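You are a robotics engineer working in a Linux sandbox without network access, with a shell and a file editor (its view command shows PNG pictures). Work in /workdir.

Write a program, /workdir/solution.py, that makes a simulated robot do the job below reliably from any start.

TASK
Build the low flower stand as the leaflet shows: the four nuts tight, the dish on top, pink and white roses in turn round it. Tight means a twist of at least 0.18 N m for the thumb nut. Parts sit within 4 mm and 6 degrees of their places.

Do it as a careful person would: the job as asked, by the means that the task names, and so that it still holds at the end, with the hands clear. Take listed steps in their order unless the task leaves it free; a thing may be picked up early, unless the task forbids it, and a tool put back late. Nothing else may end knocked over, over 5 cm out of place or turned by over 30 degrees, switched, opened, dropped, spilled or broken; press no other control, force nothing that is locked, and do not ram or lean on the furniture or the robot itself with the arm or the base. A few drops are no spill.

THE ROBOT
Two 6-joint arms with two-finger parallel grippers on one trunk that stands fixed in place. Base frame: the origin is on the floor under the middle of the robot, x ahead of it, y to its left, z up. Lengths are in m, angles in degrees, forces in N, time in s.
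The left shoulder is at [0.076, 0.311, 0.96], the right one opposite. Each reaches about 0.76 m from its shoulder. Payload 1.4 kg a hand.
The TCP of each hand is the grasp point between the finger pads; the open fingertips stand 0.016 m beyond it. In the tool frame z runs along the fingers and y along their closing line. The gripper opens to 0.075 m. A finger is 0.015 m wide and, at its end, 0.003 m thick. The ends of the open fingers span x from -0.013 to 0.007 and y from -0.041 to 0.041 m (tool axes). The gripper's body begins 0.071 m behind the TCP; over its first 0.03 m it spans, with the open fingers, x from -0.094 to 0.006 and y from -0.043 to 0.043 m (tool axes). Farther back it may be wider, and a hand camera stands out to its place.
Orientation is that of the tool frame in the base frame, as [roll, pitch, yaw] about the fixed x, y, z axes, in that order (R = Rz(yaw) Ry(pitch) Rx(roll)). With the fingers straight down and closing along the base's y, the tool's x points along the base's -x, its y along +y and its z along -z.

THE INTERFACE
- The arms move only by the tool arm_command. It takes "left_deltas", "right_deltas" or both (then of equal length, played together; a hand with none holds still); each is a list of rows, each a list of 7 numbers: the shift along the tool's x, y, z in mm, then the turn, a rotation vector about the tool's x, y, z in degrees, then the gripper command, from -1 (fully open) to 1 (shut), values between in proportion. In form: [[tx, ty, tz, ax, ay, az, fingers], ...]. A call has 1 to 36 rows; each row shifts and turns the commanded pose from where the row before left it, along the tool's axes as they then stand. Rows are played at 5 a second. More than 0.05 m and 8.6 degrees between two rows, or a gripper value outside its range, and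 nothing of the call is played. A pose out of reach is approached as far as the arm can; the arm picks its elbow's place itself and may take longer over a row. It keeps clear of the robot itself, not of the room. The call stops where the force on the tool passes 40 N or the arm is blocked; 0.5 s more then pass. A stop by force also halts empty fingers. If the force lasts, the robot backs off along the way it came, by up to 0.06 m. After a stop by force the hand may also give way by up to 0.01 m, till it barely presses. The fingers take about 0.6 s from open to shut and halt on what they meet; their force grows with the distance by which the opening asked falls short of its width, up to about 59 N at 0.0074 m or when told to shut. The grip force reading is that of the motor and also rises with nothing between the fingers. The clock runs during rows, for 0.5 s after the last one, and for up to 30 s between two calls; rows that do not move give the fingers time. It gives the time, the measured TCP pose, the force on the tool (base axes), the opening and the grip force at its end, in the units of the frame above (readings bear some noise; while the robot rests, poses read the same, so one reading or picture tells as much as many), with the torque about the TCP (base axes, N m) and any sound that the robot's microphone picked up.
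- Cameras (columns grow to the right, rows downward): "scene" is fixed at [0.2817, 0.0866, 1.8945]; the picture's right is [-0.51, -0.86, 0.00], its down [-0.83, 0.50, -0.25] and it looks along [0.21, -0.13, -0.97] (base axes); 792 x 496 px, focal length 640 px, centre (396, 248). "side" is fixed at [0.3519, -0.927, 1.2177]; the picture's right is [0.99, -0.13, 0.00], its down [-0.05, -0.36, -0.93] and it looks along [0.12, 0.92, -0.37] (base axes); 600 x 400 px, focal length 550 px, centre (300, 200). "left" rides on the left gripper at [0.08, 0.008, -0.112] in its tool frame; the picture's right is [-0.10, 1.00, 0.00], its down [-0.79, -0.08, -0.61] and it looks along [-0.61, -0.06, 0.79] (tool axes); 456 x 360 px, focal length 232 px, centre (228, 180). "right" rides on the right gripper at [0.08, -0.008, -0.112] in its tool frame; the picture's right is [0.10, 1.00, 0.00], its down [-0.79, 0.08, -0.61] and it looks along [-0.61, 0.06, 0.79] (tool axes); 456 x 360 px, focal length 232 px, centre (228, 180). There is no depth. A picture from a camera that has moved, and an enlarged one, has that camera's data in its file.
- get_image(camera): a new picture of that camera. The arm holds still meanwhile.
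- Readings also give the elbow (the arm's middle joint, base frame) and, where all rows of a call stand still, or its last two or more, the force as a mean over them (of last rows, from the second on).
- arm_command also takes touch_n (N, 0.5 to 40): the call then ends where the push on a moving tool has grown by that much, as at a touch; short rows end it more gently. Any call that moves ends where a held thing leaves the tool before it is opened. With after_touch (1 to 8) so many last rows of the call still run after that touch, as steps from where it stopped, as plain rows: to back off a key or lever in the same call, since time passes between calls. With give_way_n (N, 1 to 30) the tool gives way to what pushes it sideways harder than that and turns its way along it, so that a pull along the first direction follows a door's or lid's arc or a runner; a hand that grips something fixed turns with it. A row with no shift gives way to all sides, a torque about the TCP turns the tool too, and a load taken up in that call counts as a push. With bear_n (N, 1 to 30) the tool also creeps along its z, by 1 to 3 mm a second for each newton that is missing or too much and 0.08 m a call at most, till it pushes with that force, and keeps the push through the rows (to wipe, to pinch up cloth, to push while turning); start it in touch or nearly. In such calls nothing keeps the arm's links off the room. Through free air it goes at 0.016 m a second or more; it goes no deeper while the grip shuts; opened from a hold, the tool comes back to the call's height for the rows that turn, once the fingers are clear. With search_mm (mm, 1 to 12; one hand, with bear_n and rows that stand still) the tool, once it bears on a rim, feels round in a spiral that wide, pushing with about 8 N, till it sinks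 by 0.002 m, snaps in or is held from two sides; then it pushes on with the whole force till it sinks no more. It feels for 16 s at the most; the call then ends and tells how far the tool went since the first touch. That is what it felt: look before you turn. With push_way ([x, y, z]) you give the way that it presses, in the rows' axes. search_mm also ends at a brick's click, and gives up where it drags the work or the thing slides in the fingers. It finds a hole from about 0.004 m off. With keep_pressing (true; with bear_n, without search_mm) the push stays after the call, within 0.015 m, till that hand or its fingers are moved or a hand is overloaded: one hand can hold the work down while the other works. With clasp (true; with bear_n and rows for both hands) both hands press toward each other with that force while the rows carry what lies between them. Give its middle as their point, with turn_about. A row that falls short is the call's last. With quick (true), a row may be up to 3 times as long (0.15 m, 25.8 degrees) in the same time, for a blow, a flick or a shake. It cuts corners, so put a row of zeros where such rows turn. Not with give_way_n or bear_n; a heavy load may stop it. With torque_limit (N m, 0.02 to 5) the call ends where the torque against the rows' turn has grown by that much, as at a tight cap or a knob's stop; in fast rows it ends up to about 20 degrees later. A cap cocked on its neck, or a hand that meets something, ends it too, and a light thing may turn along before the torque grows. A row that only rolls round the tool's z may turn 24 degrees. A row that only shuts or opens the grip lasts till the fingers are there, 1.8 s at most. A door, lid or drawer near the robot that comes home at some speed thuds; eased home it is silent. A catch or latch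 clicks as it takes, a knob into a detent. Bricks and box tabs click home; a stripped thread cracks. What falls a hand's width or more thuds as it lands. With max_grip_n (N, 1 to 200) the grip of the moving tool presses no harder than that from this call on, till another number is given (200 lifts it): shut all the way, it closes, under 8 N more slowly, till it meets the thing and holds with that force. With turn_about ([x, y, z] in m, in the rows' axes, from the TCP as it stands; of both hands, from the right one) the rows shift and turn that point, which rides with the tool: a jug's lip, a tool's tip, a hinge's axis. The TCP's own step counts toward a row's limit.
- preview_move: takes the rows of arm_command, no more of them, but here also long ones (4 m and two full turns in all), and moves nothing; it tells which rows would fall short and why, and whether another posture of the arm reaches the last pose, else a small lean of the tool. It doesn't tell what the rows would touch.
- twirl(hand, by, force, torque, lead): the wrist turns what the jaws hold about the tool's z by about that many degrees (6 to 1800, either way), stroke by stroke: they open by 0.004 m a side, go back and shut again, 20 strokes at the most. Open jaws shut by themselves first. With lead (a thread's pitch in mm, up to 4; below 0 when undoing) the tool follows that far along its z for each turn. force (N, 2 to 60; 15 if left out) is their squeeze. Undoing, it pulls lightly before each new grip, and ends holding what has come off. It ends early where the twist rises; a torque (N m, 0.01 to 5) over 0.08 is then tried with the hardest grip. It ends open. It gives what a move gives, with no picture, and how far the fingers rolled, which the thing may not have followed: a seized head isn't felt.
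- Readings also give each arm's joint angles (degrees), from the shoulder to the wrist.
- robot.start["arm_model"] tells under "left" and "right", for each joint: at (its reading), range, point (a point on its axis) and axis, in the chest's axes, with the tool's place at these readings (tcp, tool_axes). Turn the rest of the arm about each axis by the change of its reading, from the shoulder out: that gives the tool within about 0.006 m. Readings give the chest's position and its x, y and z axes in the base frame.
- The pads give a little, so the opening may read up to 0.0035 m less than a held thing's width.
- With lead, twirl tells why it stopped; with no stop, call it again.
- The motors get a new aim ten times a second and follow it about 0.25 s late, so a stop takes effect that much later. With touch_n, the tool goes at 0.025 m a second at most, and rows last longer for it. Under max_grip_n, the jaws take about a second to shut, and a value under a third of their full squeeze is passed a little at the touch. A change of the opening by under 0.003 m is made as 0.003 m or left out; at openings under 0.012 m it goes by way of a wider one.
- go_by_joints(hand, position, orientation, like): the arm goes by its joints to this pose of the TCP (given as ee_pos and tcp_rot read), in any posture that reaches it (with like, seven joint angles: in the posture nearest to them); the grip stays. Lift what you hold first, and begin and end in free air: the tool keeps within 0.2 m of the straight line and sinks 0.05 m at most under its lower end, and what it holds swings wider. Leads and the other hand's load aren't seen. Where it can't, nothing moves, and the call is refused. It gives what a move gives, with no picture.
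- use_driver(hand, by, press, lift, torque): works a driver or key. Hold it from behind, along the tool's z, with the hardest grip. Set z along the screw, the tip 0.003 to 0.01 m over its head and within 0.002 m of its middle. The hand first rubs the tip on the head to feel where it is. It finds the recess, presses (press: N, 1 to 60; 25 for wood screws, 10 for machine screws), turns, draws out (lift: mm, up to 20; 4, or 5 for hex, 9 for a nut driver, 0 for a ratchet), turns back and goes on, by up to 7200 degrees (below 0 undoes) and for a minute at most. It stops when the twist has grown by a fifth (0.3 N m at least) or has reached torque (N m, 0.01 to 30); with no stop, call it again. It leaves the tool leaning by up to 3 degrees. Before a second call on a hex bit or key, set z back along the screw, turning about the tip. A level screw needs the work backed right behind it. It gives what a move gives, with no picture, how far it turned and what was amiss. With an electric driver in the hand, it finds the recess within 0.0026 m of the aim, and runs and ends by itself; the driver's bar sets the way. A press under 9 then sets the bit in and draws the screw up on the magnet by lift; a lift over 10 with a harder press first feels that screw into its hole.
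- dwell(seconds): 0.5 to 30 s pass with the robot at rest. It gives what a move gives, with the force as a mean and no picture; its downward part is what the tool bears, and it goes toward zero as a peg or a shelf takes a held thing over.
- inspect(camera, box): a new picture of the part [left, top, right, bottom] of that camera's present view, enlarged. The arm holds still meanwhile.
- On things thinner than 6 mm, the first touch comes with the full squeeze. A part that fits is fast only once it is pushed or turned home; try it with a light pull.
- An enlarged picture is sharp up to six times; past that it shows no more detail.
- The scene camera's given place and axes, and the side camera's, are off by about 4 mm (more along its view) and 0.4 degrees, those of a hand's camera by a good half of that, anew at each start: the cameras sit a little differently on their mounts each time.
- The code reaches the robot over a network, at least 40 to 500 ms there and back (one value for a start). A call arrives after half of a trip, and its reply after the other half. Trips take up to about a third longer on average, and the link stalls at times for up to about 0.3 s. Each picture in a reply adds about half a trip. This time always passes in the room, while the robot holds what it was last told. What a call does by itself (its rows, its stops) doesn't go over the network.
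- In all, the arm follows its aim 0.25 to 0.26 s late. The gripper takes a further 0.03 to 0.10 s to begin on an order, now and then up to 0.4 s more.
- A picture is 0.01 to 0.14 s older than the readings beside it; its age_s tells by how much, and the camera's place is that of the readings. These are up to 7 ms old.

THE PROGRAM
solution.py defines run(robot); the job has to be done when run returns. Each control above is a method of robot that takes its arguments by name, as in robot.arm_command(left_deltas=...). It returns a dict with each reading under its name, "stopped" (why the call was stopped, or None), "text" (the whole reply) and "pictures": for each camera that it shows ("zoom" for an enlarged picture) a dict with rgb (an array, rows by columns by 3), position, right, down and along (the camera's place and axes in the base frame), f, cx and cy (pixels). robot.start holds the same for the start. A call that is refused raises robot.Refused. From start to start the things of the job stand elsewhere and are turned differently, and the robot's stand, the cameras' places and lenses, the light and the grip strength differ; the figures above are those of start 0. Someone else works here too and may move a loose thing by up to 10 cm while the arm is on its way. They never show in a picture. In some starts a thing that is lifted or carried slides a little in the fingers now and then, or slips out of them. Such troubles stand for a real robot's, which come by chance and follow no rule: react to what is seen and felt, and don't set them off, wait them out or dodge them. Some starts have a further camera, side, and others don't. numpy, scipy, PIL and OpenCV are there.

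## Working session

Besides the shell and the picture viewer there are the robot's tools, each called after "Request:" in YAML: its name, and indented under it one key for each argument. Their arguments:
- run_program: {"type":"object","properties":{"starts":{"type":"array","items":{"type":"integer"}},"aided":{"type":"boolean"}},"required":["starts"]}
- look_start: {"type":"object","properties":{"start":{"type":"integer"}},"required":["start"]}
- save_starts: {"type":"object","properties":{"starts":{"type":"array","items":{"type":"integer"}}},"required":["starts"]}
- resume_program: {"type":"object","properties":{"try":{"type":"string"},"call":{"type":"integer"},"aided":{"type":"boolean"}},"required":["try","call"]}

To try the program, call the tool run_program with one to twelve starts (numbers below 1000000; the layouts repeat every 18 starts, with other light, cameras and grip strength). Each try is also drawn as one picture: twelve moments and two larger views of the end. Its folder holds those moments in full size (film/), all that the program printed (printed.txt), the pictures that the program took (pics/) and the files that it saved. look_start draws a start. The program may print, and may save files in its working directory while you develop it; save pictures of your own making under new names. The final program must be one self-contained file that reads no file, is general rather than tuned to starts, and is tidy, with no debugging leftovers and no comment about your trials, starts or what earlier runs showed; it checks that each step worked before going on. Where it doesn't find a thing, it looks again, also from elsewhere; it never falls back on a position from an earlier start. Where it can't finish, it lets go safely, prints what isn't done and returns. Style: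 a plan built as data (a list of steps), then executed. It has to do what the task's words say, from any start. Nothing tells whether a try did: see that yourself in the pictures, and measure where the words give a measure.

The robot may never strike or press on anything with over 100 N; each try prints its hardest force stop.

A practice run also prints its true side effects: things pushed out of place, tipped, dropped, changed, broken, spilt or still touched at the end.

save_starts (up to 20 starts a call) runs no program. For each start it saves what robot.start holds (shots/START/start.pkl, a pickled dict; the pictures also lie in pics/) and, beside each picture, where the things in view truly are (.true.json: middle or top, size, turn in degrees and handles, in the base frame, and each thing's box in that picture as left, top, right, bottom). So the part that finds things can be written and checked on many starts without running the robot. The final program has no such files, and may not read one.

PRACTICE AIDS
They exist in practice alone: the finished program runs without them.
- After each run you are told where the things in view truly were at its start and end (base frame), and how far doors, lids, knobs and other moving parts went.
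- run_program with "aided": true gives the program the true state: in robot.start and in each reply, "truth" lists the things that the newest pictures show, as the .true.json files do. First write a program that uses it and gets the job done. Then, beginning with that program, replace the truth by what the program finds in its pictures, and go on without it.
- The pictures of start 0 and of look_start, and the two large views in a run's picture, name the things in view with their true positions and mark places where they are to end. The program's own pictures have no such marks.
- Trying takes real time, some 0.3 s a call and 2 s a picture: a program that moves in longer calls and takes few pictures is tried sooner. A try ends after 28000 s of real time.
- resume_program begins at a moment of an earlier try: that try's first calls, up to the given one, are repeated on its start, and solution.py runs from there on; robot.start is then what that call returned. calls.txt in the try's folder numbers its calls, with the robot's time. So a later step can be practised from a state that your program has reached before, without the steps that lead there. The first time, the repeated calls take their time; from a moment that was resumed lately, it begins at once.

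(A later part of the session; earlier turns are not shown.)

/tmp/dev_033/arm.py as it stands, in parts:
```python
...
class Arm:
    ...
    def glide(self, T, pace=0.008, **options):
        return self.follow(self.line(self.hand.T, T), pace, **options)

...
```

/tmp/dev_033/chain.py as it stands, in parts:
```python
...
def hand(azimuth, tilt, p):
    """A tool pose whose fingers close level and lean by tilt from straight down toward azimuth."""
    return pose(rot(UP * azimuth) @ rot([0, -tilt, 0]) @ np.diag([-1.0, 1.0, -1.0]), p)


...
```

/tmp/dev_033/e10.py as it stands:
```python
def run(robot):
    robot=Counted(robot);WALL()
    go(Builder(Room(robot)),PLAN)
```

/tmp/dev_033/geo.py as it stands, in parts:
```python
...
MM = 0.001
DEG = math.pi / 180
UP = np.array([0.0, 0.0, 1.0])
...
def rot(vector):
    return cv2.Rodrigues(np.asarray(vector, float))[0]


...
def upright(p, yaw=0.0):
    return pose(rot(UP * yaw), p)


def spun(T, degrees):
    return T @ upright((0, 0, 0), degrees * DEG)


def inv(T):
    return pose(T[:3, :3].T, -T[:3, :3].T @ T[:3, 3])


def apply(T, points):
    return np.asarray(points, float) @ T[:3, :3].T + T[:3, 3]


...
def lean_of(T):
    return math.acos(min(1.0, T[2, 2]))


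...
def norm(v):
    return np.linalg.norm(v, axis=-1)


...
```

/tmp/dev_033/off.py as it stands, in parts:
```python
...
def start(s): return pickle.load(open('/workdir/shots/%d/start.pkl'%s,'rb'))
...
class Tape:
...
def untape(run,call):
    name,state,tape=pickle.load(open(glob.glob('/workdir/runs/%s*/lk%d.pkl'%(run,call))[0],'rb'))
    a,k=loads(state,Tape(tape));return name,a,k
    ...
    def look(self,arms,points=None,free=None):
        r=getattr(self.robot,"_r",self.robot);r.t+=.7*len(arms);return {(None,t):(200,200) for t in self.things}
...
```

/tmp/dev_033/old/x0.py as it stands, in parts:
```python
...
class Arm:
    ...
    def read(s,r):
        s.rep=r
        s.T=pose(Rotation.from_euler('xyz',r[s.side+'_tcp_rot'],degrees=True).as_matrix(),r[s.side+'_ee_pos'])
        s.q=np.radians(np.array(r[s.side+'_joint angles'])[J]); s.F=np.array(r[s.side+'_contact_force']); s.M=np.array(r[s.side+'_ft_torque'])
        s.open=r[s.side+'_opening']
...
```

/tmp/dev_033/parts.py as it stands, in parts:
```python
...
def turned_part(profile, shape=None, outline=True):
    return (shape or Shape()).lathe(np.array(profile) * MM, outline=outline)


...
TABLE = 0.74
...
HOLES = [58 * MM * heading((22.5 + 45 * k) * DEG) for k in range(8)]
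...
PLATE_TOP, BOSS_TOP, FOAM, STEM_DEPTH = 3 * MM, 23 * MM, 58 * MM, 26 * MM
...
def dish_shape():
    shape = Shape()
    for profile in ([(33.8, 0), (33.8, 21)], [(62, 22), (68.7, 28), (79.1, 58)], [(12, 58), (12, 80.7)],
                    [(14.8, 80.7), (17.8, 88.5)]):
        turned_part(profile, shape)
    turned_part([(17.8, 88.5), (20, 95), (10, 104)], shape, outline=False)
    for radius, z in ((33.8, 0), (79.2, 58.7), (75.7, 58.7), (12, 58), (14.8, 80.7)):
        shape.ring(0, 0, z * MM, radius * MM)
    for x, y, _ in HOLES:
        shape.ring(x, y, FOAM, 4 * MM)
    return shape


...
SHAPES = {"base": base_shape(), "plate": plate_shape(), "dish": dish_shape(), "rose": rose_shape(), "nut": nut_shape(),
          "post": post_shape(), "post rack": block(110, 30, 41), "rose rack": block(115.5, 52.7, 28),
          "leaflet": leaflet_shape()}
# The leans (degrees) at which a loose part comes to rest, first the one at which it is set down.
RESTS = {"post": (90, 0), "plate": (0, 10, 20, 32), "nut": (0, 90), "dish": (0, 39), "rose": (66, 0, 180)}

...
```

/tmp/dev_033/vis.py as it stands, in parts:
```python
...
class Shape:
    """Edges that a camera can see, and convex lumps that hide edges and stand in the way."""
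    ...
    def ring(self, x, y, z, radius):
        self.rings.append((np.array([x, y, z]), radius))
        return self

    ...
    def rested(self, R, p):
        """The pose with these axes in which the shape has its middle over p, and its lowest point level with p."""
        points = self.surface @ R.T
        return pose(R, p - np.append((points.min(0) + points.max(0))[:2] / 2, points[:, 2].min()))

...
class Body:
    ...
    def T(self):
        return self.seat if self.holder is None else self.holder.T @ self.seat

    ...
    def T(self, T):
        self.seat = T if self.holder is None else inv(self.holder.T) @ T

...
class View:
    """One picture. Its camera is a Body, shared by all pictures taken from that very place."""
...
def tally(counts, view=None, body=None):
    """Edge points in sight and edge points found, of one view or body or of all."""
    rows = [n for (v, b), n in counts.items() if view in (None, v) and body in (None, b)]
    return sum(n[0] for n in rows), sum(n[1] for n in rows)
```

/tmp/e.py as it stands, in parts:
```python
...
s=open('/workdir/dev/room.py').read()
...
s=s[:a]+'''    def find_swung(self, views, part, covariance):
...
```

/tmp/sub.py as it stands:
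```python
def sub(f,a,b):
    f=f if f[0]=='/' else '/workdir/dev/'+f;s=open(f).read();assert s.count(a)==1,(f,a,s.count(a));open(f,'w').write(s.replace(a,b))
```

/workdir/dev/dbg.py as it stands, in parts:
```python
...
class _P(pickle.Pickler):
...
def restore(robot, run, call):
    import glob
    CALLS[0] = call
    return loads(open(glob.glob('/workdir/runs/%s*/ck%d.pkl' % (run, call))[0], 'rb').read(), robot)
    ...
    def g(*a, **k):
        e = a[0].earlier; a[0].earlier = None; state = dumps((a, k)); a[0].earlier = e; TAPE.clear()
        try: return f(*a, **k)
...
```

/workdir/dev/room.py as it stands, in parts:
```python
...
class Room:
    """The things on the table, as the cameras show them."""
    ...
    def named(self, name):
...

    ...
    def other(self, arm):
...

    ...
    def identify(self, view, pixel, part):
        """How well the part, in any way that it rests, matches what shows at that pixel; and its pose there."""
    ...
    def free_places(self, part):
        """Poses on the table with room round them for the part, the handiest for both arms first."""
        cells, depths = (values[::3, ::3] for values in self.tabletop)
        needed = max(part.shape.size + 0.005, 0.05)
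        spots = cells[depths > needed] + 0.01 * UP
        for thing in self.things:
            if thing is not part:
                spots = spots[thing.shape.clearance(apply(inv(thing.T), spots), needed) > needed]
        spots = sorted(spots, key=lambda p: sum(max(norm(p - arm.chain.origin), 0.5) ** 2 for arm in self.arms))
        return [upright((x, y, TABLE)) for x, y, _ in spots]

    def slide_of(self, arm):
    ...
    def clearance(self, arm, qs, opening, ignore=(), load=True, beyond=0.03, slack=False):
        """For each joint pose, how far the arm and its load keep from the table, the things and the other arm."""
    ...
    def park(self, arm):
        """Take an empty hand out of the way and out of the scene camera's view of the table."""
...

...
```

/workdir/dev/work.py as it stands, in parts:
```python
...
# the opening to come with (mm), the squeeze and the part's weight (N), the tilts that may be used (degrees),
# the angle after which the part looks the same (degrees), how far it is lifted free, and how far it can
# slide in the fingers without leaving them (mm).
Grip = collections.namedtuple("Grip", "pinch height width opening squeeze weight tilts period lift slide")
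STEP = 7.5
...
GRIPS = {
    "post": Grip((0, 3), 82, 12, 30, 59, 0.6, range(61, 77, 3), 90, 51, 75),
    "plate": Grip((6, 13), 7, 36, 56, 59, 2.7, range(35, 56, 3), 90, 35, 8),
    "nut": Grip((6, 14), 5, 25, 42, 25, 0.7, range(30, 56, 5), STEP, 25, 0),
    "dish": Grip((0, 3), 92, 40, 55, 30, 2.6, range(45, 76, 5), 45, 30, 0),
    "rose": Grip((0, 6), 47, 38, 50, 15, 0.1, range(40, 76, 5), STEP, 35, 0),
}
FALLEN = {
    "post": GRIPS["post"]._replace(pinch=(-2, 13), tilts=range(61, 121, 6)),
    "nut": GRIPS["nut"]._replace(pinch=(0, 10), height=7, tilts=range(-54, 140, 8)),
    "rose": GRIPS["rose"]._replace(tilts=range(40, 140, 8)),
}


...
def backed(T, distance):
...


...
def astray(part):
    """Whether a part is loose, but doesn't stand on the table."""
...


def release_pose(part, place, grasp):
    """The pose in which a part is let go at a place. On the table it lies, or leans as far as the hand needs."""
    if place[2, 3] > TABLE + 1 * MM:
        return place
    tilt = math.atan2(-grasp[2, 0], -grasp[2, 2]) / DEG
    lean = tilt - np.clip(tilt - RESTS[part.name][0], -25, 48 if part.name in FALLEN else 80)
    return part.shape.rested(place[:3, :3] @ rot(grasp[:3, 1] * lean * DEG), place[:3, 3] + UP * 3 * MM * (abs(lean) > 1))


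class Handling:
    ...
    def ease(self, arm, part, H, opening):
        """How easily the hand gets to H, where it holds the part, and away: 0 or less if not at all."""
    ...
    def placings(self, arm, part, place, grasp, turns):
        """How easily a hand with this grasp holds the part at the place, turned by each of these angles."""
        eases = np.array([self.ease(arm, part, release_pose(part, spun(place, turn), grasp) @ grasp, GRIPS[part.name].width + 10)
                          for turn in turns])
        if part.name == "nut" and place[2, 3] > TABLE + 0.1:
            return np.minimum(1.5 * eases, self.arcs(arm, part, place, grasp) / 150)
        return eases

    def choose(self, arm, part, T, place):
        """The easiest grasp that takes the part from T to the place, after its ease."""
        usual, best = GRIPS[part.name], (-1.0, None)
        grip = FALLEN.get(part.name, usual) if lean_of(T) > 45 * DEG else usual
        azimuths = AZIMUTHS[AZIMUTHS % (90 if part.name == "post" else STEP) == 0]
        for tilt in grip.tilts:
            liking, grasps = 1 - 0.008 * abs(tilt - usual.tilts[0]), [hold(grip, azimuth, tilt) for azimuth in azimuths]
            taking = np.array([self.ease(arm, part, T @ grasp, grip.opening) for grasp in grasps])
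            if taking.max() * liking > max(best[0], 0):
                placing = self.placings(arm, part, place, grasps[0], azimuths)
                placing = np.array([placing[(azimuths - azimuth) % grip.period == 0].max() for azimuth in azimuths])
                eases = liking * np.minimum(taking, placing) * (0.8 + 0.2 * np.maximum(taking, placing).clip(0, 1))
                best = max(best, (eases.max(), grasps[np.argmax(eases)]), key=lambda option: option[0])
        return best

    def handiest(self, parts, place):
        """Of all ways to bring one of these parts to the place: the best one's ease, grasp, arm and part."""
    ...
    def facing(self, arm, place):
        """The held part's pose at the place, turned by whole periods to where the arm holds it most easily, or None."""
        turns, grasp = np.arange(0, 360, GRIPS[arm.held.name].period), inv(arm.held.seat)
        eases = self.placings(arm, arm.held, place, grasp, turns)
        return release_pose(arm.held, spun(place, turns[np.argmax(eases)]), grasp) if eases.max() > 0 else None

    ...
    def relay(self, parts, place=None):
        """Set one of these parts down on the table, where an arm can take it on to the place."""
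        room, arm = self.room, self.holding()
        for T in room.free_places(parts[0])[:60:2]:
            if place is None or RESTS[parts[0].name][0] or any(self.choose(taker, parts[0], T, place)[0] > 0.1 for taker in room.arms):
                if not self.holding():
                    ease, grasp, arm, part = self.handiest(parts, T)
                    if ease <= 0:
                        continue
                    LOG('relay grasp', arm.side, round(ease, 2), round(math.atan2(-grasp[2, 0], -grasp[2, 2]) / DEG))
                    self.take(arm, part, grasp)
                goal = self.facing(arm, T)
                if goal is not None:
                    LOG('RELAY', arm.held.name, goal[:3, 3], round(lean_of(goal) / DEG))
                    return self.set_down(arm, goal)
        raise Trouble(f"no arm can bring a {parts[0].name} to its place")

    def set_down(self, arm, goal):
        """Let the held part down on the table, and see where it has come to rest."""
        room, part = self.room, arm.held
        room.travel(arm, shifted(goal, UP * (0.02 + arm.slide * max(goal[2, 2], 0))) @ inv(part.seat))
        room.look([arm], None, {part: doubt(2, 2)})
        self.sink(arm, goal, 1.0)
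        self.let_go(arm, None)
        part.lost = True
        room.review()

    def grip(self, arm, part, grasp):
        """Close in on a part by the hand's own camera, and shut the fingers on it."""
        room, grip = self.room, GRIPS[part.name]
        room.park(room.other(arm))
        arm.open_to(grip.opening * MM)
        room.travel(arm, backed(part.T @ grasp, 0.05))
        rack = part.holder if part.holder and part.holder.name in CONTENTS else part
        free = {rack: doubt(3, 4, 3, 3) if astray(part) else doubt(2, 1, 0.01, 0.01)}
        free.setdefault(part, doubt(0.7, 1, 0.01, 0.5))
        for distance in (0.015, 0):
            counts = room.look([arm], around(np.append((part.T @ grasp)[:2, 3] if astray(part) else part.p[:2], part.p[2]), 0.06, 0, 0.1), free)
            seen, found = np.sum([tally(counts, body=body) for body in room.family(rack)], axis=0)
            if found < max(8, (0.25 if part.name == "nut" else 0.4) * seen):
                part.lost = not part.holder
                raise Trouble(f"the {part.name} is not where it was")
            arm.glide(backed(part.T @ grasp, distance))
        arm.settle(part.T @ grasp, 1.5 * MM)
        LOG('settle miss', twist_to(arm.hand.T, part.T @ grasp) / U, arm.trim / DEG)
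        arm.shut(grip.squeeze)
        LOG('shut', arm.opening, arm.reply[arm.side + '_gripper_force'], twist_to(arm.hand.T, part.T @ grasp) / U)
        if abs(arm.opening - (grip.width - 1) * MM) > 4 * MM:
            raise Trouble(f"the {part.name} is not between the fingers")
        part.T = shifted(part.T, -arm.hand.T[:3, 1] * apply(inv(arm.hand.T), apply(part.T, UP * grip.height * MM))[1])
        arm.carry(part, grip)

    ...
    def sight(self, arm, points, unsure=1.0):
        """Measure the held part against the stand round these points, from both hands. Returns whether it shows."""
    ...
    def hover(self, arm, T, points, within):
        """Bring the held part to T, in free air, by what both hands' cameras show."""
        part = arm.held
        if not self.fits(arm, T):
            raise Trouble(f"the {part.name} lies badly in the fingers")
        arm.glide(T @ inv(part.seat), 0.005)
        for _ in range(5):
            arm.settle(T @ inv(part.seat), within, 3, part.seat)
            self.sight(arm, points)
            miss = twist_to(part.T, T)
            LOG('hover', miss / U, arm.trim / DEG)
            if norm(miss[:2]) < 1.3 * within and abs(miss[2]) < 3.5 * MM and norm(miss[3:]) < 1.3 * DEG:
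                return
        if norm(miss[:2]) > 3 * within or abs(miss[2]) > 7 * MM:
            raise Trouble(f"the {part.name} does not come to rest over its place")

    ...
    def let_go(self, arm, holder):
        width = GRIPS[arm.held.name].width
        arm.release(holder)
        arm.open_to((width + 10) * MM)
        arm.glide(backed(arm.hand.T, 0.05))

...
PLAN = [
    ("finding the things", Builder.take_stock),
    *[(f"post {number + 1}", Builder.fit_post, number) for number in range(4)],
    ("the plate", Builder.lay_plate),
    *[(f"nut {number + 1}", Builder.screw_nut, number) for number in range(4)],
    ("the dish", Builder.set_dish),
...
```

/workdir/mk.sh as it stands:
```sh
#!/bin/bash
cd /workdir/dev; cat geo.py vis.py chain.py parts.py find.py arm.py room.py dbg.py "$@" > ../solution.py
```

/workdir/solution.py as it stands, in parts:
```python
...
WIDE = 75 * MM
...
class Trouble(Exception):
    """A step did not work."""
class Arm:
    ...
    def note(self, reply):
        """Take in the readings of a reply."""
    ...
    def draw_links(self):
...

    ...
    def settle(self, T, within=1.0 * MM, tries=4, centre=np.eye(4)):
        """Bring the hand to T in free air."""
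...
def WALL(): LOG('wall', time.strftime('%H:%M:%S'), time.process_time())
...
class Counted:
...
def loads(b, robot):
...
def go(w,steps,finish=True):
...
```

```bash
cd /workdir; export OMP_NUM_THREADS=1; cat > /tmp/v2.py <<'EOF'
exec(open('/workdir/dev/off.py').read())
import re
os.makedirs('/tmp/o3',exist_ok=True);os.chdir('/tmp/o3');SHOWING[0]=0
Room.look=Room.look.__closure__[0].cell_contents
def mk(prof,extra=()):
    shape=Shape()
    for profile in [[(33.8,0),(33.8,21)]]+prof+[[(12,58),(12,80.7)],[(14.8,80.7),(17.8,88.5)]]: turned_part(profile,shape)
    turned_part([(17.8, 88.5), (20, 95), (10, 104)], shape, outline=False)
    for radius, z in ((33.8, 0), (79.2, 58.7), (75.7, 58.7), (12, 58), (14.8, 80.7))+tuple(extra): shape.ring(0,0,z*MM,radius*MM)
    for x, y, _ in HOLES: shape.ring(x, y, FOAM, 4 * MM)
    return shape
cases=[]
for run in (53,54,55,57,61,63):
    run='033_start%d'%run;L=open('/workdir/runs/%s/log.txt'%run).read()
    cs=[int(c) for c in re.findall(r"\[(\d+) \d+\] look \[\('dish'",L)]
    cases+=[(run,c) for c in (cs[0],cs[2],cs[4],cs[7],cs[-1])]
ex=((18.5,0),(33.8,21),(66,26))
V={'old':mk([[(62,22),(68.7,28),(79.1,58)]]),
 'straight':mk([[(33.8,21),(66,26),(79.1,58)]],ex),
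 'b1':mk([[(33.8,21),(66,26),(73.3,42),(79.1,58)]],ex),
 'b2':mk([[(33.8,21),(66,26),(74.3,42),(79.1,58)]],ex),
 'b3':mk([[(33.8,21),(66,26),(70.5,33),(79.1,58)]],ex),
 'b3 noring':mk([[(33.8,21),(66,26),(70.5,33),(79.1,58)]],ex[:2]),}
for n,sh in V.items():
    SHAPES['dish']=sh;out=[]
    for run,c in cases:
        name,a,k=untape(run,c);r=Room.look(*a,**k);d=a[0].named('dish')[0];out.append(tally(r,body=d))
    o=np.array(out).reshape(6,5,2);print(n,(o[...,1].sum(0)/o[...,0].sum(0)).round(3),o[...,1].sum(0),(o[...,1]/o[...,0]).min(0))
EOF
time python /tmp/v2.py
```

```text
old [0.83 0.66 0.74 0.76 0.8 ] [1069 1688 2021 1779 1235] [0.79 0.5  0.72 0.73 0.74]
straight [0.81 0.65 0.73 0.73 0.76] [1055 1749 2099 1806 1296] [0.76 0.5  0.71 0.68 0.73]
b1 [0.83 0.67 0.74 0.74 0.77] [1079 1804 2102 1832 1325] [0.77 0.52 0.72 0.7  0.75]
b2 [0.82 0.62 0.72 0.73 0.77] [1061 1656 2030 1794 1314] [0.77 0.49 0.7  0.7  0.75]
b3 [0.83 0.68 0.73 0.74 0.8 ] [1075 1823 2055 1822 1366] [0.78 0.54 0.71 0.71 0.77]
b3 noring [0.84 0.68 0.76 0.77 0.83] [1074 1722 2032 1793 1252] [0.79 0.51 0.73 0.73 0.76]
real	3m31.036s
user	3m26.390s
sys	0m0.774s
```

```bash
cd /workdir; export OMP_NUM_THREADS=1; cat > /tmp/ed2.py <<'EOF'
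exec(open('/tmp/sub.py').read())
sub('parts.py','''    for profile in ([(33.8, 0), (33.8, 21)], [(62, 22), (68.7, 28), (79.1, 58)], [(12, 58), (12, 80.7)],
                    [(14.8, 80.7), (17.8, 88.5)]):''','''    for profile in ([(33.8, 0), (33.8, 21)], [(33.8, 21), (66, 26), (70.5, 33), (79.1, 58)], [(12, 58), (12, 80.7)],
                    [(14.8, 80.7), (17.8, 88.5)]):''')
sub('parts.py','for radius, z in ((33.8, 0), (79.2, 58.7),','for radius, z in ((18.5, 0), (33.8, 0), (33.8, 21), (66, 26), (79.2, 58.7),')
sub('parts.py','"dish": (0, 39),','"dish": (0, 39, 147),')
sub('work.py','''# the angle after which the part looks the same (degrees), how far it is lifted free, and how far it can
# slide in the fingers without leaving them (mm).
Grip = collections.namedtuple("Grip", "pinch height width opening squeeze weight tilts period lift slide")''',
'''# the most that the hand may tilt over the table and the angle after which the part looks the same (degrees),
# how far it is lifted free, and how far it can slide in the fingers without leaving them (mm).
Grip = collections.namedtuple("Grip", "pinch height width opening squeeze weight tilts steepest period lift slide")''')
sub('work.py','range(61, 77, 3), 90,','range(61, 77, 3), 48, 90,')
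sub('work.py','range(35, 56, 3), 90,','range(35, 56, 3), 56, 90,')
sub('work.py','range(30, 56, 5), STEP,','range(30, 56, 5), 48, STEP,')
sub('work.py','range(45, 76, 5), 45,','range(45, 76, 5), 80, 45,')
sub('work.py','range(40, 76, 5), STEP,','range(40, 76, 5), 48, STEP,')
sub('work.py','''    "rose": GRIPS["rose"]._replace(tilts=range(40, 140, 8)),
}
''','''    "dish": Grip((-3, 10), 9, 67.6, 75, 59, 2.6, range(126, 145, 6), 58, STEP, 30, 0),
    "rose": GRIPS["rose"]._replace(tilts=range(40, 140, 8)),
}


def grip_of(part, grasp):
    """The grip that a grasp belongs to: an overturned dish is taken by its foot."""
    return FALLEN["dish"] if part.name == "dish" and grasp[2, 3] < 0.04 else GRIPS[part.name]
''')
sub('work.py','''    """The pose in which a part is let go at a place. On the table it lies, or leans as far as the hand needs."""
    if place[2, 3] > TABLE + 1 * MM:
        return place
    tilt = math.atan2(-grasp[2, 0], -grasp[2, 2]) / DEG
    lean = tilt - np.clip(tilt - RESTS[part.name][0], -25, 48 if part.name in FALLEN else 80)
    return part.shape.rested(place[:3, :3] @ rot(grasp[:3, 1] * lean * DEG), place[:3, 3] + UP * 3 * MM * (abs(lean) > 1))
''','''    """The pose in which a part is let go at a place. On the table it leans as far as the hand needs, and rolls back."""
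    if place[2, 3] > TABLE + 1 * MM:
        return place
    tilt, rest = math.atan2(-grasp[2, 0], -grasp[2, 2]) / DEG, RESTS[part.name][0]
    lean, hinge = tilt - np.clip(tilt - rest, -25, grip_of(part, grasp).steepest), place[:3, :3] @ grasp[:3, 1]
    roll = 0.45 * part.shape.size * math.sin((lean - rest) * DEG) * np.cross(hinge, UP)
    return part.shape.rested(rot(hinge * lean * DEG) @ place[:3, :3], place[:3, 3] + roll + UP * 3 * MM * (abs(lean) > 1))
''')
sub('work.py','''        eases = np.array([self.ease(arm, part, release_pose(part, spun(place, turn), grasp) @ grasp, GRIPS[part.name].width + 10)
                          for turn in turns])''','''        opening = grip_of(part, grasp).width + 10
        eases = np.array([self.ease(arm, part, release_pose(part, spun(place, turn), grasp) @ grasp, opening) for turn in turns])''')
sub('work.py','''        turns, grasp = np.arange(0, 360, GRIPS[arm.held.name].period), inv(arm.held.seat)
''','''        grasp = inv(arm.held.seat)
        turns = np.arange(0, 360, grip_of(arm.held, grasp).period)
''')
sub('work.py','''        room, grip = self.room, GRIPS[part.name]
        room.park(room.other(arm))''','''        room, grip = self.room, grip_of(part, grasp)
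        room.park(room.other(arm))''')
sub('work.py','''(0.25 if part.name == "nut" else 0.4) * seen''','''{"nut": 0.25, "rose": 0.3}.get(part.name, 0.4) * seen''')
sub('work.py','''        width = GRIPS[arm.held.name].width
''','''        width = grip_of(arm.held, inv(arm.held.seat)).width
''')
sub('work.py','''        self.let_go(arm, None)
        part.lost = True
''','''        self.let_go(arm, None)
        if part.name == "dish" and astray(part):
            arm.glide(backed(arm.hand.T, 0.05), 0.005)
        part.lost = True
''')
sub('work.py','''            liking, grasps = 1 - 0.008 * abs(tilt - usual.tilts[0]), [''','''            liking, grasps = 1 - 0.008 * min(abs(tilt - usual.tilts[0]), 90), [''') if 0 else None
EOF
python /tmp/ed2.py; ./mk.sh work.py e10.py; cat > /tmp/v3.py <<'EOF'
exec(open('/workdir/dev/off.py').read())
os.makedirs('/tmp/o3',exist_ok=True);os.chdir('/tmp/o3')
print(SHAPES['dish'].size)
w=restore(None,'033_start60',1008);room=w.room
def pic(n):
    j=json.load(open('/workdir/runs/033_start60/pics/%s.json'%n));j['rgb']=cv2.imread('/workdir/runs/033_start60/pics/%s.png'%n)[:,:,::-1]
    return j
d=room.named('dish')[0];print(d.p,d.lost)
view=View(pic('777_scene'),room.scene)
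Room.view=lambda s,c,p=None,b=12: View(pic('779_zoom'),room.scene)
t=time.time();share,T=room.identify(view,(271,425),d);print(share,T,lean_of(T)/DEG,time.time()-t)
d.T=T;d.lost=False
pickle.dump(T,open('dT.pkl','wb'))
plate=room.named('plate')[0];place=plate.T@upright(UP*PLATE_TOP)
t=time.time();print(w.handiest([d],place)[0],time.time()-t)
for P in room.free_places(d)[:60:2]:
    t=time.time();a=[round(w.choose(k,d,P,place)[0],2) for k in room.arms];e,g,arm,_=w.handiest([d],P)
    print(P[:2,3],a,round(e,2),arm.side,None if g is None else round(math.atan2(-g[2,0],-g[2,2])/DEG),round(time.time()-t,1))
    if e>0 and P[1,3]<-.3: break
EOF
timeout 500 python /tmp/v3.py
```

```text
0.07932723365906566
[ 0.62 -0.17  0.96] True
0.8061538461538461 [[-0.4   0.9   0.19  0.67]
 [ 0.74  0.44 -0.51 -0.37]
 [-0.54 -0.06 -0.84  0.83]
 [ 0.    0.    0.    1.  ]] 147.25613213221314 2.6719417572021484
-0.1664 0.11344432830810547
[0.48 0.29] [np.float64(1.01), np.float64(0.21)] -0.17 right 144 1.5
[0.52 0.29] [np.float64(1.07), -1.0] -0.17 right 144 1.2
[ 0.59 -0.17] [np.float64(0.04), np.float64(0.93)] 0.23 right 132 2.0
[ 0.59 -0.21] [-1.0, np.float64(0.85)] 0.34 right 126 1.4
[ 0.59 -0.25] [-1.0, np.float64(1.01)] 0.33 right 126 1.3
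[ 0.63 -0.17] [-1.0, np.float64(1.07)] 0.26 right 138 1.4
[ 0.63 -0.21] [-1.0, np.float64(0.93)] 0.32 right 126 1.3
[0.41 0.47] [np.float64(0.94), -1.0] -0.17 right 144 1.3
[0.45 0.47] [np.float64(1.04), -1.0] -0.17 right 144 1.2
[ 0.41 -0.5 ] [-1.0, np.float64(1.03)] 0.39 right 126 1.3
```

```bash
cd /workdir; cat > /tmp/ed3.py <<'EOF'
exec(open('/tmp/sub.py').read())
sub('room.py','''        needed = max(part.shape.size + 0.005, 0.05)
        spots = cells[depths > needed] + 0.01 * UP
        for thing in self.things:
            if thing is not part:
                spots = spots[thing.shape.clearance(apply(inv(thing.T), spots), needed) > needed]
        spots = sorted(spots, key=lambda p: sum(max(norm(p - arm.chain.origin), 0.5) ** 2 for arm in self.arms))
        return [upright((x, y, TABLE)) for x, y, _ in spots]
''','''        spots, needed = cells[depths > 0] + 0.01 * UP, max(part.shape.size + 0.005, 0.05)
        spare = np.min([thing.shape.clearance(apply(inv(thing.T), spots), 0.15) for thing in self.things if thing is not part]
                       + [depths[depths > 0]], axis=0) - needed
        costs = sum(np.maximum(norm(spots - arm.chain.origin), 0.5) ** 2 for arm in self.arms) - 5 * np.minimum(spare, 0.025)
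        return [upright((*spots[i, :2], TABLE)) for i in np.argsort(costs) if spare[i] > 0]
''')
sub('work.py','room.free_places(parts[0])[:60:2]','room.free_places(parts[0])[:100:2]')
sub('work.py','roll = 0.45 * part.shape.size','roll = 0.5 * part.shape.size')
EOF
python /tmp/ed3.py; ./mk.sh work.py e10.py; OMP_NUM_THREADS=1 timeout 500 python /tmp/v3.py | tail -12; sed -n '/^\[12[5-9] \|^\[1[34][0-9] /p' runs/033_start59/log.txt | grep -v 'lock\|  stand' | cut -c1-150 | head -40; sed -n '136,146p' runs/033_start59/calls.txt | cut -c1-150;  sed -n '710,716p' runs/033_start60/calls.txt | cut -c1-150
```

```text
 [-0.54 -0.06 -0.84  0.83]
 [ 0.    0.    0.    1.  ]] 147.25613213221314 2.4720168113708496
-0.1664 0.11346721649169922
[0.41 0.37] [np.float64(1.02), -1.0] -0.17 right 144 1.2
[0.41 0.4 ] [np.float64(0.95), -1.0] -0.17 right 144 1.3
[0.41 0.44] [np.float64(1.0), -1.0] -0.17 right 144 1.1
[ 0.59 -0.17] [np.float64(0.06), np.float64(0.88)] 0.37 right 126 1.8
[ 0.63 -0.21] [-1.0, np.float64(0.95)] 0.31 right 126 1.4
[ 0.59 -0.25] [-1.0, np.float64(1.0)] 0.31 right 126 1.2
[0.45 0.4 ] [np.float64(0.92), -1.0] -0.17 right 144 1.3
[0.45 0.44] [np.float64(1.01), -1.0] -0.17 right 144 1.3
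[ 0.45 -0.5 ] [-1.0, np.float64(0.98)] 0.38 right 126 1.5
[125 259] look [('post', [(77, 75), (86, 85)], array([ 0.2 , -0.34,  0.  , -0.15, -0.07, -0.17]))]
[125 259] left post 160 163
[125 259] sits post [ 0.2  -0.34  0.   -0.15 -0.07 -0.17]
[125 259] DONE post 1 202
[125 259] CHECKPOINT post 2
[126 262] route left 0 0 [30. 30.]
[128 271] route right 0 0 [30. 30.]
[132 278]   closer nut 23 46 [ 0.03 -0.08 -0.    0.    0.   -0.  ]
[135 278]   peak (409, 329) 68.3
[136 278]   identify (409, 329) 0.0 [(0.45, 0), (0.44, 93), (0.4, 89), (0.4, 89), (0.38, 90)]
[136 278]   peak (373, 311) 35.7
[137 278]   identify (373, 311) 0.0 []
[137 278]   peak (347, 329) 30.3
[138 278]   identify (347, 329) 0.04 [(0.39, 86), (0.38, 83), (0.36, 93), (0.26, 84), (0.24, 96)]
[138 278]   peak (449, 327) 26.2
[139 278]   identify (449, 327) 0.0 [(0.29, 90)]
[139 278]   peak (317, 378) 24.4
[140 278]   identify (317, 378) 0.003 [(0.38, 80), (0.25, 100), (0.23, 80)]
[140 278]   peak (368, 332) 24.0
[141 278]   identify (368, 332) 0.04 [(0.48, 88), (0.46, 97), (0.33, 91), (0.27, 84)]
[141 278] SEARCH nut scene [0.   0.45 0.   0.39 0.29 0.38 0.48] (array([0.51, 0.2 , 0.79]), 88)
[141 278]   peak (420, 86) 11.0
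[142 278]   identify (420, 86) 0.0 []
[142 278]   peak (421, 78) 9.6
[143 278]   identify (421, 78) 0.0 []
[143 278]   peak (422, 70) 9.3
[144 278]   identify (422, 70) 0.0 []
[144 278]   peak (424, 59) 8.7
[145 278]   identify (424, 59) 0.0 []
[145 278]   peak (425, 51) 8.3
[146 278]   identify (425, 51) 0.0 []
[146 278]   peak (427, 38) 7.7
[147 278]   identify (427, 38) 0.0 []
[147 278] SEARCH nut scene [0. 0. 0. 0. 0. 0. 0.] None
[147 278] fetch post left 1.11 [0.59 0.18 0.75] 61
[149 294] route left 0 0.04 [30.   24.48]
136 282.0 s inspect
137 282.8 s inspect
138 283.6 s inspect
139 284.5 s inspect
140 285.4 s inspect
141 286.2 s inspect
142 287.2 s inspect
143 288.0 s inspect
144 288.8 s inspect
145 289.7 s inspect
146 290.6 s inspect
710 1545.1 s arm_command
711 1545.9 s go_by_joints
712 1548.9 s arm_command
713 1549.7 s go_by_joints
714 1551.9 s arm_command
715 1552.6 s go_by_joints
716 1558.6 s arm_command
```

```bash
cd /workdir; sed -n '/^\[14[7-9] \|^\[1[5-8][0-9] /p' runs/033_start59/log.txt | grep -v 'lock\|  stand\|peak\|identify' | cut -c1-150 | head -40; sed -n '1,125p' runs/033_start59/log.txt | grep -c . ; grep -n 'SLID\| slide \|TROUBLE\|DONE' runs/033_start59/log.txt | cut -c1-120 | head -40
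```

```text
[147 278] SEARCH nut scene [0. 0. 0. 0. 0. 0. 0.] None
[147 278] fetch post left 1.11 [0.59 0.18 0.75] 61
[149 294] route left 0 0.04 [30.   24.48]
[151 301] look [('post rack', [(105, 97)], array([-1.66,  0.96, -0.  , -0.  ,  0.  , -0.55])), ('post', [(129, 126)], array([-0.18, -0.06, -0.  ,  0.0
[153 305] look [('post rack', [(103, 102)], array([-4.49,  0.1 , -0.  ,  0.  ,  0.  , -0.18])), ('post', [(104, 78)], array([-0.34,  0.4 , -0.  , -0.1
[154 307]    settle [ 0.41  1.09  0.22  0.09 -0.15  0.37]
[154 307] settle miss [ 0.41  1.09  0.22  0.09 -0.15  0.37] [0. 0. 0. 0. 0. 0.]
[155 308] shut 0.0112 50.6 [ 0.08  1.9   0.75  0.17 -0.04  0.23]
[156 314] lifted 0.0112 50.8
[157 315] route left 0 0.04 [17.   15.96]
[158 318] watch -0.58 2.35
[158 318] route right 0 0 [30. 30.]
[159 320] route right 0 0 [30. 30.]
[161 327] slide 67.5 inf 0.32
[162 332] watch 2.14 2.35
[163 332] slide 30.5 inf 0.23
[165 332] look [('post', [(60, 44)], array([-0.64,  0.71, -0.34,  0.05,  0.61, -0.88]))]
[166 339]    settle [-12.22  -4.35 -25.74  -3.06   3.61   0.28]
[167 342]    settle [-12.26  -4.56 -26.17  -3.23   3.77   0.3 ]
[169 346]    settle [-12.24  -5.26 -26.29  -3.75   3.64   0.51]
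[173 350] look [('post', [(57, 17)], array([ 3.16, -0.99, -0.03,  0.41,  1.54,  0.19]))]
[173 350] hover [-15.6   -4.31 -26.06  -4.09   2.11   0.57] [ 0.19  0.66  0.48  0.68 -0.7  -0.9 ]
[173 350]    settle [-15.6   -4.31 -26.06  -4.09   2.11   0.57]
[174 356]    settle [-15.93  -3.15 -26.42  -2.63   4.2    0.48]
[176 360]    settle [-16.26  -4.26 -27.29  -3.35   4.58   0.7 ]
[180 364] look [('post', [(58, 22)], array([ 1.35, -0.72, -1.65,  0.28,  0.7 ,  0.05]))]
[180 364] hover [-17.64  -4.11 -25.85  -3.61   3.89   0.48] [ 0.13  0.44  0.51  1.3  -0.7  -0.9 ]
[180 364]    settle [-17.64  -4.11 -25.85  -3.61   3.89   0.48]
[181 370]    settle [-17.59  -4.7  -25.9   -2.41   4.33   0.54]
[183 374]    settle [-17.46  -7.12 -26.47  -3.12   4.59   0.04]
[187 378] look [('post', [(61, 22)], array([ 0.14, -0.18, -0.57,  0.16, -0.19, -0.12]))]
[187 378] hover [-17.7   -8.44 -25.8   -3.65   4.65   0.04] [ 0.    0.33  0.62  1.3  -0.7  -0.9 ]
[187 378]    settle [-17.7   -8.44 -25.8   -3.65   4.65   0.04]
[188 384]    settle [-17.1   -7.37 -25.25  -3.34   4.44   0.09]
125
40:[28 57] DONE finding the things 57
88:[77 174] slide 11.5 11.5 0.65
91:[79 177] slide 10.5 10.5 0.57
92:[79 177] SLID 0.0105
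96:[81 180] slide 2.0 2.0 0.69
118:[93 204] slide 7.0 7.0 0.63
121:[95 206] slide 1.5 1.5 0.56
122:[95 206] SLID 0.0015
129:[99 210] slide 2.5 2.5 0.43
144:[108 229] slide 1.5 1.5 0.77
180:[125 259] DONE post 1 202
230:[161 327] slide 67.5 inf 0.32
234:[163 332] slide 30.5 inf 0.23
291:[201 406] TROUBLE the post does not come to rest over its place 
299:[221 435] TROUBLE the left arm finds no clear way 
306:[240 455] TROUBLE the left arm finds no clear way 
312:[253 471] TROUBLE the post has slipped out of the fingers 
373:[297 483] TROUBLE no arm can bring a post to its place 
376:[305 522] TROUBLE no arm can bring a post to its place 
379:[313 529] TROUBLE no arm can bring a post to its place 
382:[321 536] TROUBLE no arm can bring a post to its place 
```

```bash
cd /workdir; cat > /tmp/ed4.py <<'EOF'
exec(open('/tmp/sub.py').read())
sub('work.py','''            arm.settle(T @ inv(part.seat), within, 3, part.seat)
            self.sight(arm, points)
''','''            arm.settle(T @ inv(part.seat), within, 3, part.seat)
            if norm(part.p - T[:3, 3]) > 15 * MM:
                raise Trouble(f"the {part.name} is held up on its way")
            self.sight(arm, points)
''')
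EOF
python /tmp/ed4.py; cat > dev/e14.py <<'EOF'
def run(robot):
    robot=Counted(robot);WALL()
    if robot.start['clock']>1000:
        w=restore(robot,'033_start60',695);room=w.room;CALLS[0]=712
        room.earlier=room.earlier.astype(np.float32)
        for a in room.arms: a.note(robot.start); a.aim,a.in_step=a.q,False; a.fingers=1-2*a.opening/WIDE; a.draw_links()
        room.named('dish')[0].lost=True
        go(w,PLAN[10:12],True)
    else:
        w=restore(robot,'033_start59',125);CALLS[0]=160
        name,state,tape=pickle.load(open('/workdir/runs/033_start59/lk161.pkl','rb'))
        room=loads(state,robot)[0][0];room.earlier=w.room.earlier.astype(np.float32);w.room=room
        go(w,PLAN[2:4],True)
EOF
./mk.sh work.py e14.py; python -c "import ast;ast.parse(open('solution.py').read())"
```

```text
(no output)
```

Request:
resume_program:
  try: "033_start59"
  call: 160

```text
start 59: the program ran to its end; ended at 682 s after 164 calls; force stops 0; side effects: none; picture: runs/034_start59/film.png
truly, at the start (base frame, m): gilt post middle [0.689, 0.189, 0.84], turned -90.0 degrees; gilt post middle [0.635, 0.188, 0.84], turned -90.0 degrees; gilt post middle [0.581, 0.188, 0.84], turned -90.0 degrees; gilt post middle [0.527, 0.187, 0.84], turned -90.0 degrees; gilt top plate middle [0.694, 0.347, 0.751], turned -77.0 degrees; flower dish middle [0.711, -0.245, 0.792], turned -102.0 degrees; pink silk rose middle [0.518, -0.159, 0.776], turned -108.0 degrees; white silk rose middle [0.461, -0.141, 0.776], turned -108.0 degrees; pink silk rose middle [0.5, -0.216, 0.776], turned -108.0 degrees; white silk rose middle [0.443, -0.198, 0.776], turned -108.0 degrees; pink silk rose middle [0.482, -0.273, 0.776], turned -108.0 degrees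; white silk rose middle [0.425, -0.255, 0.776], turned -108.0 degrees; pink silk rose middle [0.464, -0.33, 0.776], turned -108.0 degrees; white silk rose middle [0.406, -0.312, 0.776], turned -108.0 degrees; thumb nut middle [0.404, 0.195, 0.751], turned -113.0 degrees; thumb nut middle [0.478, 0.38, 0.751], turned -85.0 degrees
truly, at the end (base frame, m): gilt post middle [0.689, 0.189, 0.84], turned -89.0 degrees; gilt post middle [0.524, -0.066, 0.836], turned -91.0 degrees; gilt post middle [0.656, 0.066, 0.836], turned -89.0 degrees; gilt post middle [0.656, -0.066, 0.836], turned -90.0 degrees; gilt top plate middle [0.694, 0.347, 0.751], turned -77.0 degrees; flower dish middle [0.711, -0.245, 0.792], turned -102.0 degrees; pink silk rose middle [0.518, -0.159, 0.776], turned -108.0 degrees; white silk rose middle [0.461, -0.141, 0.776], turned -108.0 degrees; pink silk rose middle [0.5, -0.216, 0.776], turned -108.0 degrees; white silk rose middle [0.443, -0.198, 0.776], turned -108.0 degrees; pink silk rose middle [0.482, -0.273, 0.776], turned -108.0 degrees; white silk rose middle [0.425, -0.255, 0.776], turned -108.0 degrees; pink silk rose middle [0.464, -0.33, 0.776], turned -108.0 degrees; white silk rose middle [0.406, -0.312, 0.776], turned -108.0 degrees; thumb nut middle [0.404, 0.195, 0.751], turned -113.0 degrees; thumb nut middle [0.478, 0.38, 0.751], turned -85.0 degrees
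Trouble: the post does not go into its socket
```

Request:
resume_program:
  try: "033_start60"
  call: 712

```text
start 60: the program ran to its end; ended at 1866 s after 52 calls; force stops 0; side effects: none; picture: runs/035_start60/film.png
truly, at the start (base frame, m): gilt post middle [0.545, 0.179, 0.84], turned -82.0 degrees; gilt post middle [0.491, 0.172, 0.84], turned -82.0 degrees; gilt post middle [0.438, 0.164, 0.84], turned -82.0 degrees; gilt post middle [0.384, 0.157, 0.84], turned -82.0 degrees; gilt top plate middle [0.709, 0.259, 0.751], turned -86.0 degrees; flower dish middle [0.662, -0.231, 0.792], turned -94.0 degrees; pink silk rose middle [0.443, -0.151, 0.776], turned -74.0 degrees; white silk rose middle [0.385, -0.168, 0.776], turned -74.0 degrees; pink silk rose middle [0.459, -0.209, 0.776], turned -74.0 degrees; white silk rose middle [0.401, -0.225, 0.776], turned -74.0 degrees; pink silk rose middle [0.475, -0.267, 0.776], turned -74.0 degrees; white silk rose middle [0.418, -0.283, 0.776], turned -74.0 degrees; pink silk rose middle [0.492, -0.324, 0.776], turned -74.0 degrees; white silk rose middle [0.434, -0.341, 0.776], turned -74.0 degrees; thumb nut middle [0.426, 0.308, 0.751], turned -68.0 degrees; thumb nut middle [0.532, 0.375, 0.751], turned -59.0 degrees
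truly, at the end (base frame, m): gilt post middle [0.474, -0.066, 0.836], turned -93.0 degrees; gilt post middle [0.475, 0.066, 0.836], turned -91.0 degrees; gilt post middle [0.605, -0.065, 0.836], turned -90.0 degrees; gilt post middle [0.606, 0.066, 0.836], turned -2.0 degrees; gilt top plate middle [0.54, 0.0, 0.925], turned -90.0 degrees; flower dish middle [0.595, -0.148, 0.8], turned 1.0 degrees; pink silk rose middle [0.443, -0.151, 0.776], turned -74.0 degrees; white silk rose middle [0.385, -0.168, 0.776], turned -74.0 degrees; pink silk rose middle [0.459, -0.209, 0.776], turned -74.0 degrees; white silk rose middle [0.401, -0.225, 0.776], turned -74.0 degrees; pink silk rose middle [0.475, -0.267, 0.776], turned -74.0 degrees; white silk rose middle [0.418, -0.283, 0.776], turned -74.0 degrees; pink silk rose middle [0.492, -0.324, 0.776], turned -74.0 degrees; white silk rose middle [0.434, -0.341, 0.776], turned -74.0 degrees; thumb nut middle [0.475, 0.066, 0.928], turned -37.0 degrees; thumb nut middle [0.474, -0.066, 0.928], turned -78.0 degrees
Trouble: no arm can bring a dish to its place
Trouble: no arm can bring a dish to its place
Trouble: no arm can bring a dish to its place
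Trouble: no arm can bring a dish to its place
Trouble: no arm can bring a dish to its place
Trouble: no arm can bring a dish to its place
Trouble: no arm can bring a dish to its place
Trouble: no arm can bring a dish to its place
FAILED the dish
```

```bash
cd /workdir; grep -v 'lock\|  stand\|peak\|  settle' runs/035_start60/log.txt | cut -c1-170 | head -50; echo; grep -v 'lock\|  stand\|peak\|identify\|  settle\|  hold' runs/034_start59/log.txt | cut -c1-150 | head -70
```

```text
[0 0] wall 15:59:41 1.537047852
[712 0] CHECKPOINT the dish
[713 1550] route right 0 0 [30. 30.]
[717 1556]   identify (271, 426) 0.0 [(0.83, 147), (0.75, 147), (0.29, 148), (0.22, 148), (0.21, 143)]
[717 1556] SEARCH dish scene [0.   0.83] (array([ 0.67, -0.37,  0.83]), 147)
[717 1556] fetch dish right -0.17 [ 0.67 -0.37  0.83] 144
[717 1556] relay grasp right 0.39 126
[719 1567] route right 0 0 [30.   25.75]
[721 1573] look [('dish', [(168, 159)], array([-0.2 , -0.1 ,  0.06, -0.51,  0.32,  0.8 ]))]
[723 1576] look [('dish', [(145, 136)], array([ 0.61,  0.49,  0.45, -0.44,  0.17, -0.59]))]
[724 1578] settle miss [ 0.86  0.39  0.58 -0.35 -0.27  0.21] [0. 0. 0. 0. 0. 0.]
[725 1579] shut 0.0662 53.6 [ 0.37  1.2  -0.05 -0.32 -0.1   0.3 ]
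[726 1582] lifted 0.0646 32.8
[726 1582] RELAY dish [ 0.59 -0.18  0.8 ] 68
[727 1582] route right 0 0.04 [25.65 10.52]
[730 1592]   hold dish [0.76] [0. 0. 0. 0. 0. 0.]
[730 1592] look [('dish', [(109, 87)], array([-0.13, -2.07, -0.18, -7.29,  1.19,  1.8 ]))]
[731 1596] sunk [ 0.48 -2.54 -0.67 -0.96 -0.36 -0.3 ]
[736 1605] route right 0 0 [30. 30.]
[740 1613]   identify (348, 315) 0.0 [(0.9, 40), (0.43, 39), (0.4, 145), (0.39, 39), (0.36, 146)]
[740 1613] SEARCH dish scene [0.  0.9] (array([ 0.58, -0.18,  0.76]), 40)
[740 1613] fetch dish right -1.0 [ 0.58 -0.18  0.76] None
[740 1613] TROUBLE no arm can bring a dish to its place 
[743 1645] fetch dish right -1.0 [ 0.58 -0.18  0.76] None
[743 1645] TROUBLE no arm can bring a dish to its place 
[746 1676] fetch dish right -1.0 [ 0.58 -0.18  0.76] None
[746 1676] TROUBLE no arm can bring a dish to its place 
[749 1708] fetch dish right -1.0 [ 0.58 -0.18  0.76] None
[749 1708] TROUBLE no arm can bring a dish to its place 
[752 1740] fetch dish right -1.0 [ 0.58 -0.18  0.76] None
[752 1740] TROUBLE no arm can bring a dish to its place 
[755 1771] fetch dish right -1.0 [ 0.58 -0.18  0.76] None
[755 1771] TROUBLE no arm can bring a dish to its place 
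[758 1803] fetch dish right -1.0 [ 0.58 -0.18  0.76] None
[758 1803] TROUBLE no arm can bring a dish to its place 
[761 1835] fetch dish right -1.0 [ 0.58 -0.18  0.76] None
[761 1835] TROUBLE no arm can bring a dish to its place 
[761 1835] FAILED the dish
[761 1835] CHECKPOINT failed
[764 1866] CHECKPOINT end
[764 1866] wall 16:19:53 1017.268615682

[0 0] wall 15:19:54 0.658747382
[160 0] CHECKPOINT post 2
[161 328] route right 0 0 [30. 30.]
[168 340] route left 0 0 [-7.22 15.96]
[169 341] watch -0.57 2.34
[169 341] route right 0 0 [30. 30.]
[170 343] route right 0 0 [30. 30.]
[172 350] slide 69.0 69.0 0.34
[174 353] slide 71.0 71.0 0.42
[174 353] SLID 0.069
[175 355] watch 2.11 2.33
[176 355] slide 1.0 1.0 0.39
[178 355] SWUNG post [0.47 0.82 0.47] [ 0.9   1.86 -0.81 -0.32  0.07 -2.92]
[178 355] look [('post', [(58, 57), (73, 48)], array([-0.6 ,  0.04, -0.23,  0.01,  0.02, -0.1 ]))]
[184 371] look [('post', [(53, 53), (86, 79)], array([-0.44,  0.  , -0.18,  0.01,  0.3 ,  0.04]))]
[184 371] hover [ 0.13 -1.48  2.71 -0.16 -0.51 -0.06] [-0.08 -0.4  -0.14  0.16  0.16 -0.11]
[185 379] entered [ -6.     0.35 -12.66  -0.27   1.11  -0.12]
[187 382] slide 3.0 3.0 0.22
[189 382] look [('post', [(57, 56), (74, 68)], array([ 4.12, -0.88, -0.12, -0.38, -1.69, -0.03]))]
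[195 397] look [('post', [(69, 69), (79, 62)], array([ 0.37,  0.44, -0.57,  0.15, -0.05, -0.04]))]
[195 397] hover [-2.93  2.2  -1.52  0.19  0.4   0.24] [-0.01 -0.43  0.42 -0.24  0.25 -0.01]
[200 407] look [('post', [(67, 67), (78, 66)], array([ 0.  ,  0.11,  0.4 ,  0.05, -0.  ,  0.1 ]))]
[200 407] hover [ 0.05 -0.31 -2.22  0.    0.15 -0.08] [ 0.01 -0.27 -0.02 -0.37  0.18 -0.04]
[201 416] entered [-7.26 -6.65 -1.17 -0.41  0.41 -0.8 ]
[203 417] slide 3.0 3.0 0.42
[205 417] look [('post', [(53, 53), (73, 61)], array([-0.1 ,  0.29, -0.12,  0.1 ,  0.03, -0.04]))]
[208 424] look [('post', [(53, 53), (84, 72)], array([-0.1 , -0.  , -0.42,  0.04,  0.06, -0.01]))]
[208 424] hover [-0.12  0.64 -1.8   0.1  -0.1  -0.18] [ 0.01 -0.27 -0.02 -0.37  0.18 -0.04]
[209 432] entered [-8.43  7.24 -2.62  0.55  1.23  0.4 ]
[211 434] slide 0.0 0.0 0.2
[213 434] look [('post', [(56, 53), (69, 51)], array([ 2.48, -0.32,  1.61, -0.12, -1.  ,  0.03]))]
[217 443] look [('post', [(67, 67), (79, 63)], array([ 0.18,  0.21, -0.38,  0.06,  0.  ,  0.05]))]
[217 443] hover [-2.42 -0.2  -0.04  0.13  0.22 -0.01] [-0.05 -0.22 -0.11 -0.18  0.28 -0.08]
[221 450] look [('post', [(68, 67), (78, 69)], array([-0.31, -0.01,  0.63,  0.03,  0.08, -0.02]))]
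[221 450] hover [-0.38 -0.53 -2.   -0.04 -0.04 -0.12] [-0.13 -0.26  0.06 -0.1   0.24 -0.08]
[222 459] entered [-9.35 -8.23 -0.61  0.    0.67 -1.06]
[224 460] slide 3.5 3.5 0.49
[226 460] look [('post', [(52, 49), (75, 66)], array([ 0.18,  0.11, -0.57,  0.05,  0.05, -0.04]))]
[226 460] TROUBLE the post does not go into its socket 
[230 469] route right 0 0 [30. 30.]
[237 480] route left 0 0 [-5.69 15.99]
[238 482] watch -0.53 2.32
[238 482] route right 0 0 [30. 30.]
[239 483] route right 0 0 [30. 30.]
[241 491] slide 64.5 64.5 1.06
[243 495] slide 2.0 2.0 1.48
[243 495] SLID 0.002
[244 500] watch 2.1 2.32
[245 500] slide 0.0 0.0 0.31
[247 500] look [('post', [(56, 55), (72, 67)], array([ 0.08,  0.04,  2.21,  0.01, -0.14,  0.  ]))]
[250 506] look [('post', [(66, 66), (82, 71)], array([-0.05,  0.1 , -0.42,  0.01,  0.09,  0.07]))]
[250 506] hover [-0.68  0.53  2.48  0.11 -0.31 -0.01] [0. 0. 0. 0. 0. 0.]
[251 514] entered [ -2.14  -1.09 -10.8   -0.01   0.18  -0.1 ]
[252 519] sunk [-2.93 -0.66 -2.33  0.19  0.48 -0.06]
[255 521] look [('post', [(67, 66), (87, 84)], array([ 0.78,  0.28,  0.01,  0.1 , -0.45,  0.03]))]
[255 521] sits post [ 0.69  1.93 -1.14  0.46 -0.25 -0.05]
[259 527] look [('post', [(77, 77), (89, 86)], array([ 0.1 , -0.45,  0.  , -0.12,  0.  , -0.37]))]
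[259 527] left post 163 166
[259 527] sits post [ 0.1  -0.45  0.   -0.12  0.   -0.37]
[259 527] DONE post 2 527
[259 527] CHECKPOINT post 3
[260 530] route left 0 0.04 [21.19 30.  ]
[262 539] route right 0 0 [30. 30.]
[266 546]   closer nut 26 46 [-0.04  0.06  0.    0.    0.    0.  ]
[268 546] fetch post left 1.14 [0.64 0.19 0.75] 61
[270 552] route left 0 0 [30.   24.49]
[272 558] look [('post rack', [(84, 84)], array([-1.74, -0.21, -0.  ,  0.  ,  0.  ,  0.07])), ('post', [(127, 90)], array([-0.48,  0.66,  0.  ,  0.02,
[274 562] look [('post rack', [(91, 89)], array([ 2.24,  0.13, -0.  , -0.  ,  0.  ,  0.18])), ('post', [(110, 108)], array([ 0.55, -0.62, -0.  ,  0.09
[276 568] settle miss [ 1.16 -0.38  2.61 -0.04 -0.26 -0.05] [ 0.   -0.08 -0.1   0.05 -0.01  0.02]
[277 569] shut 0.0112 51.5 [ 1.43 -0.63  3.12  0.06 -0.36  0.12]
```

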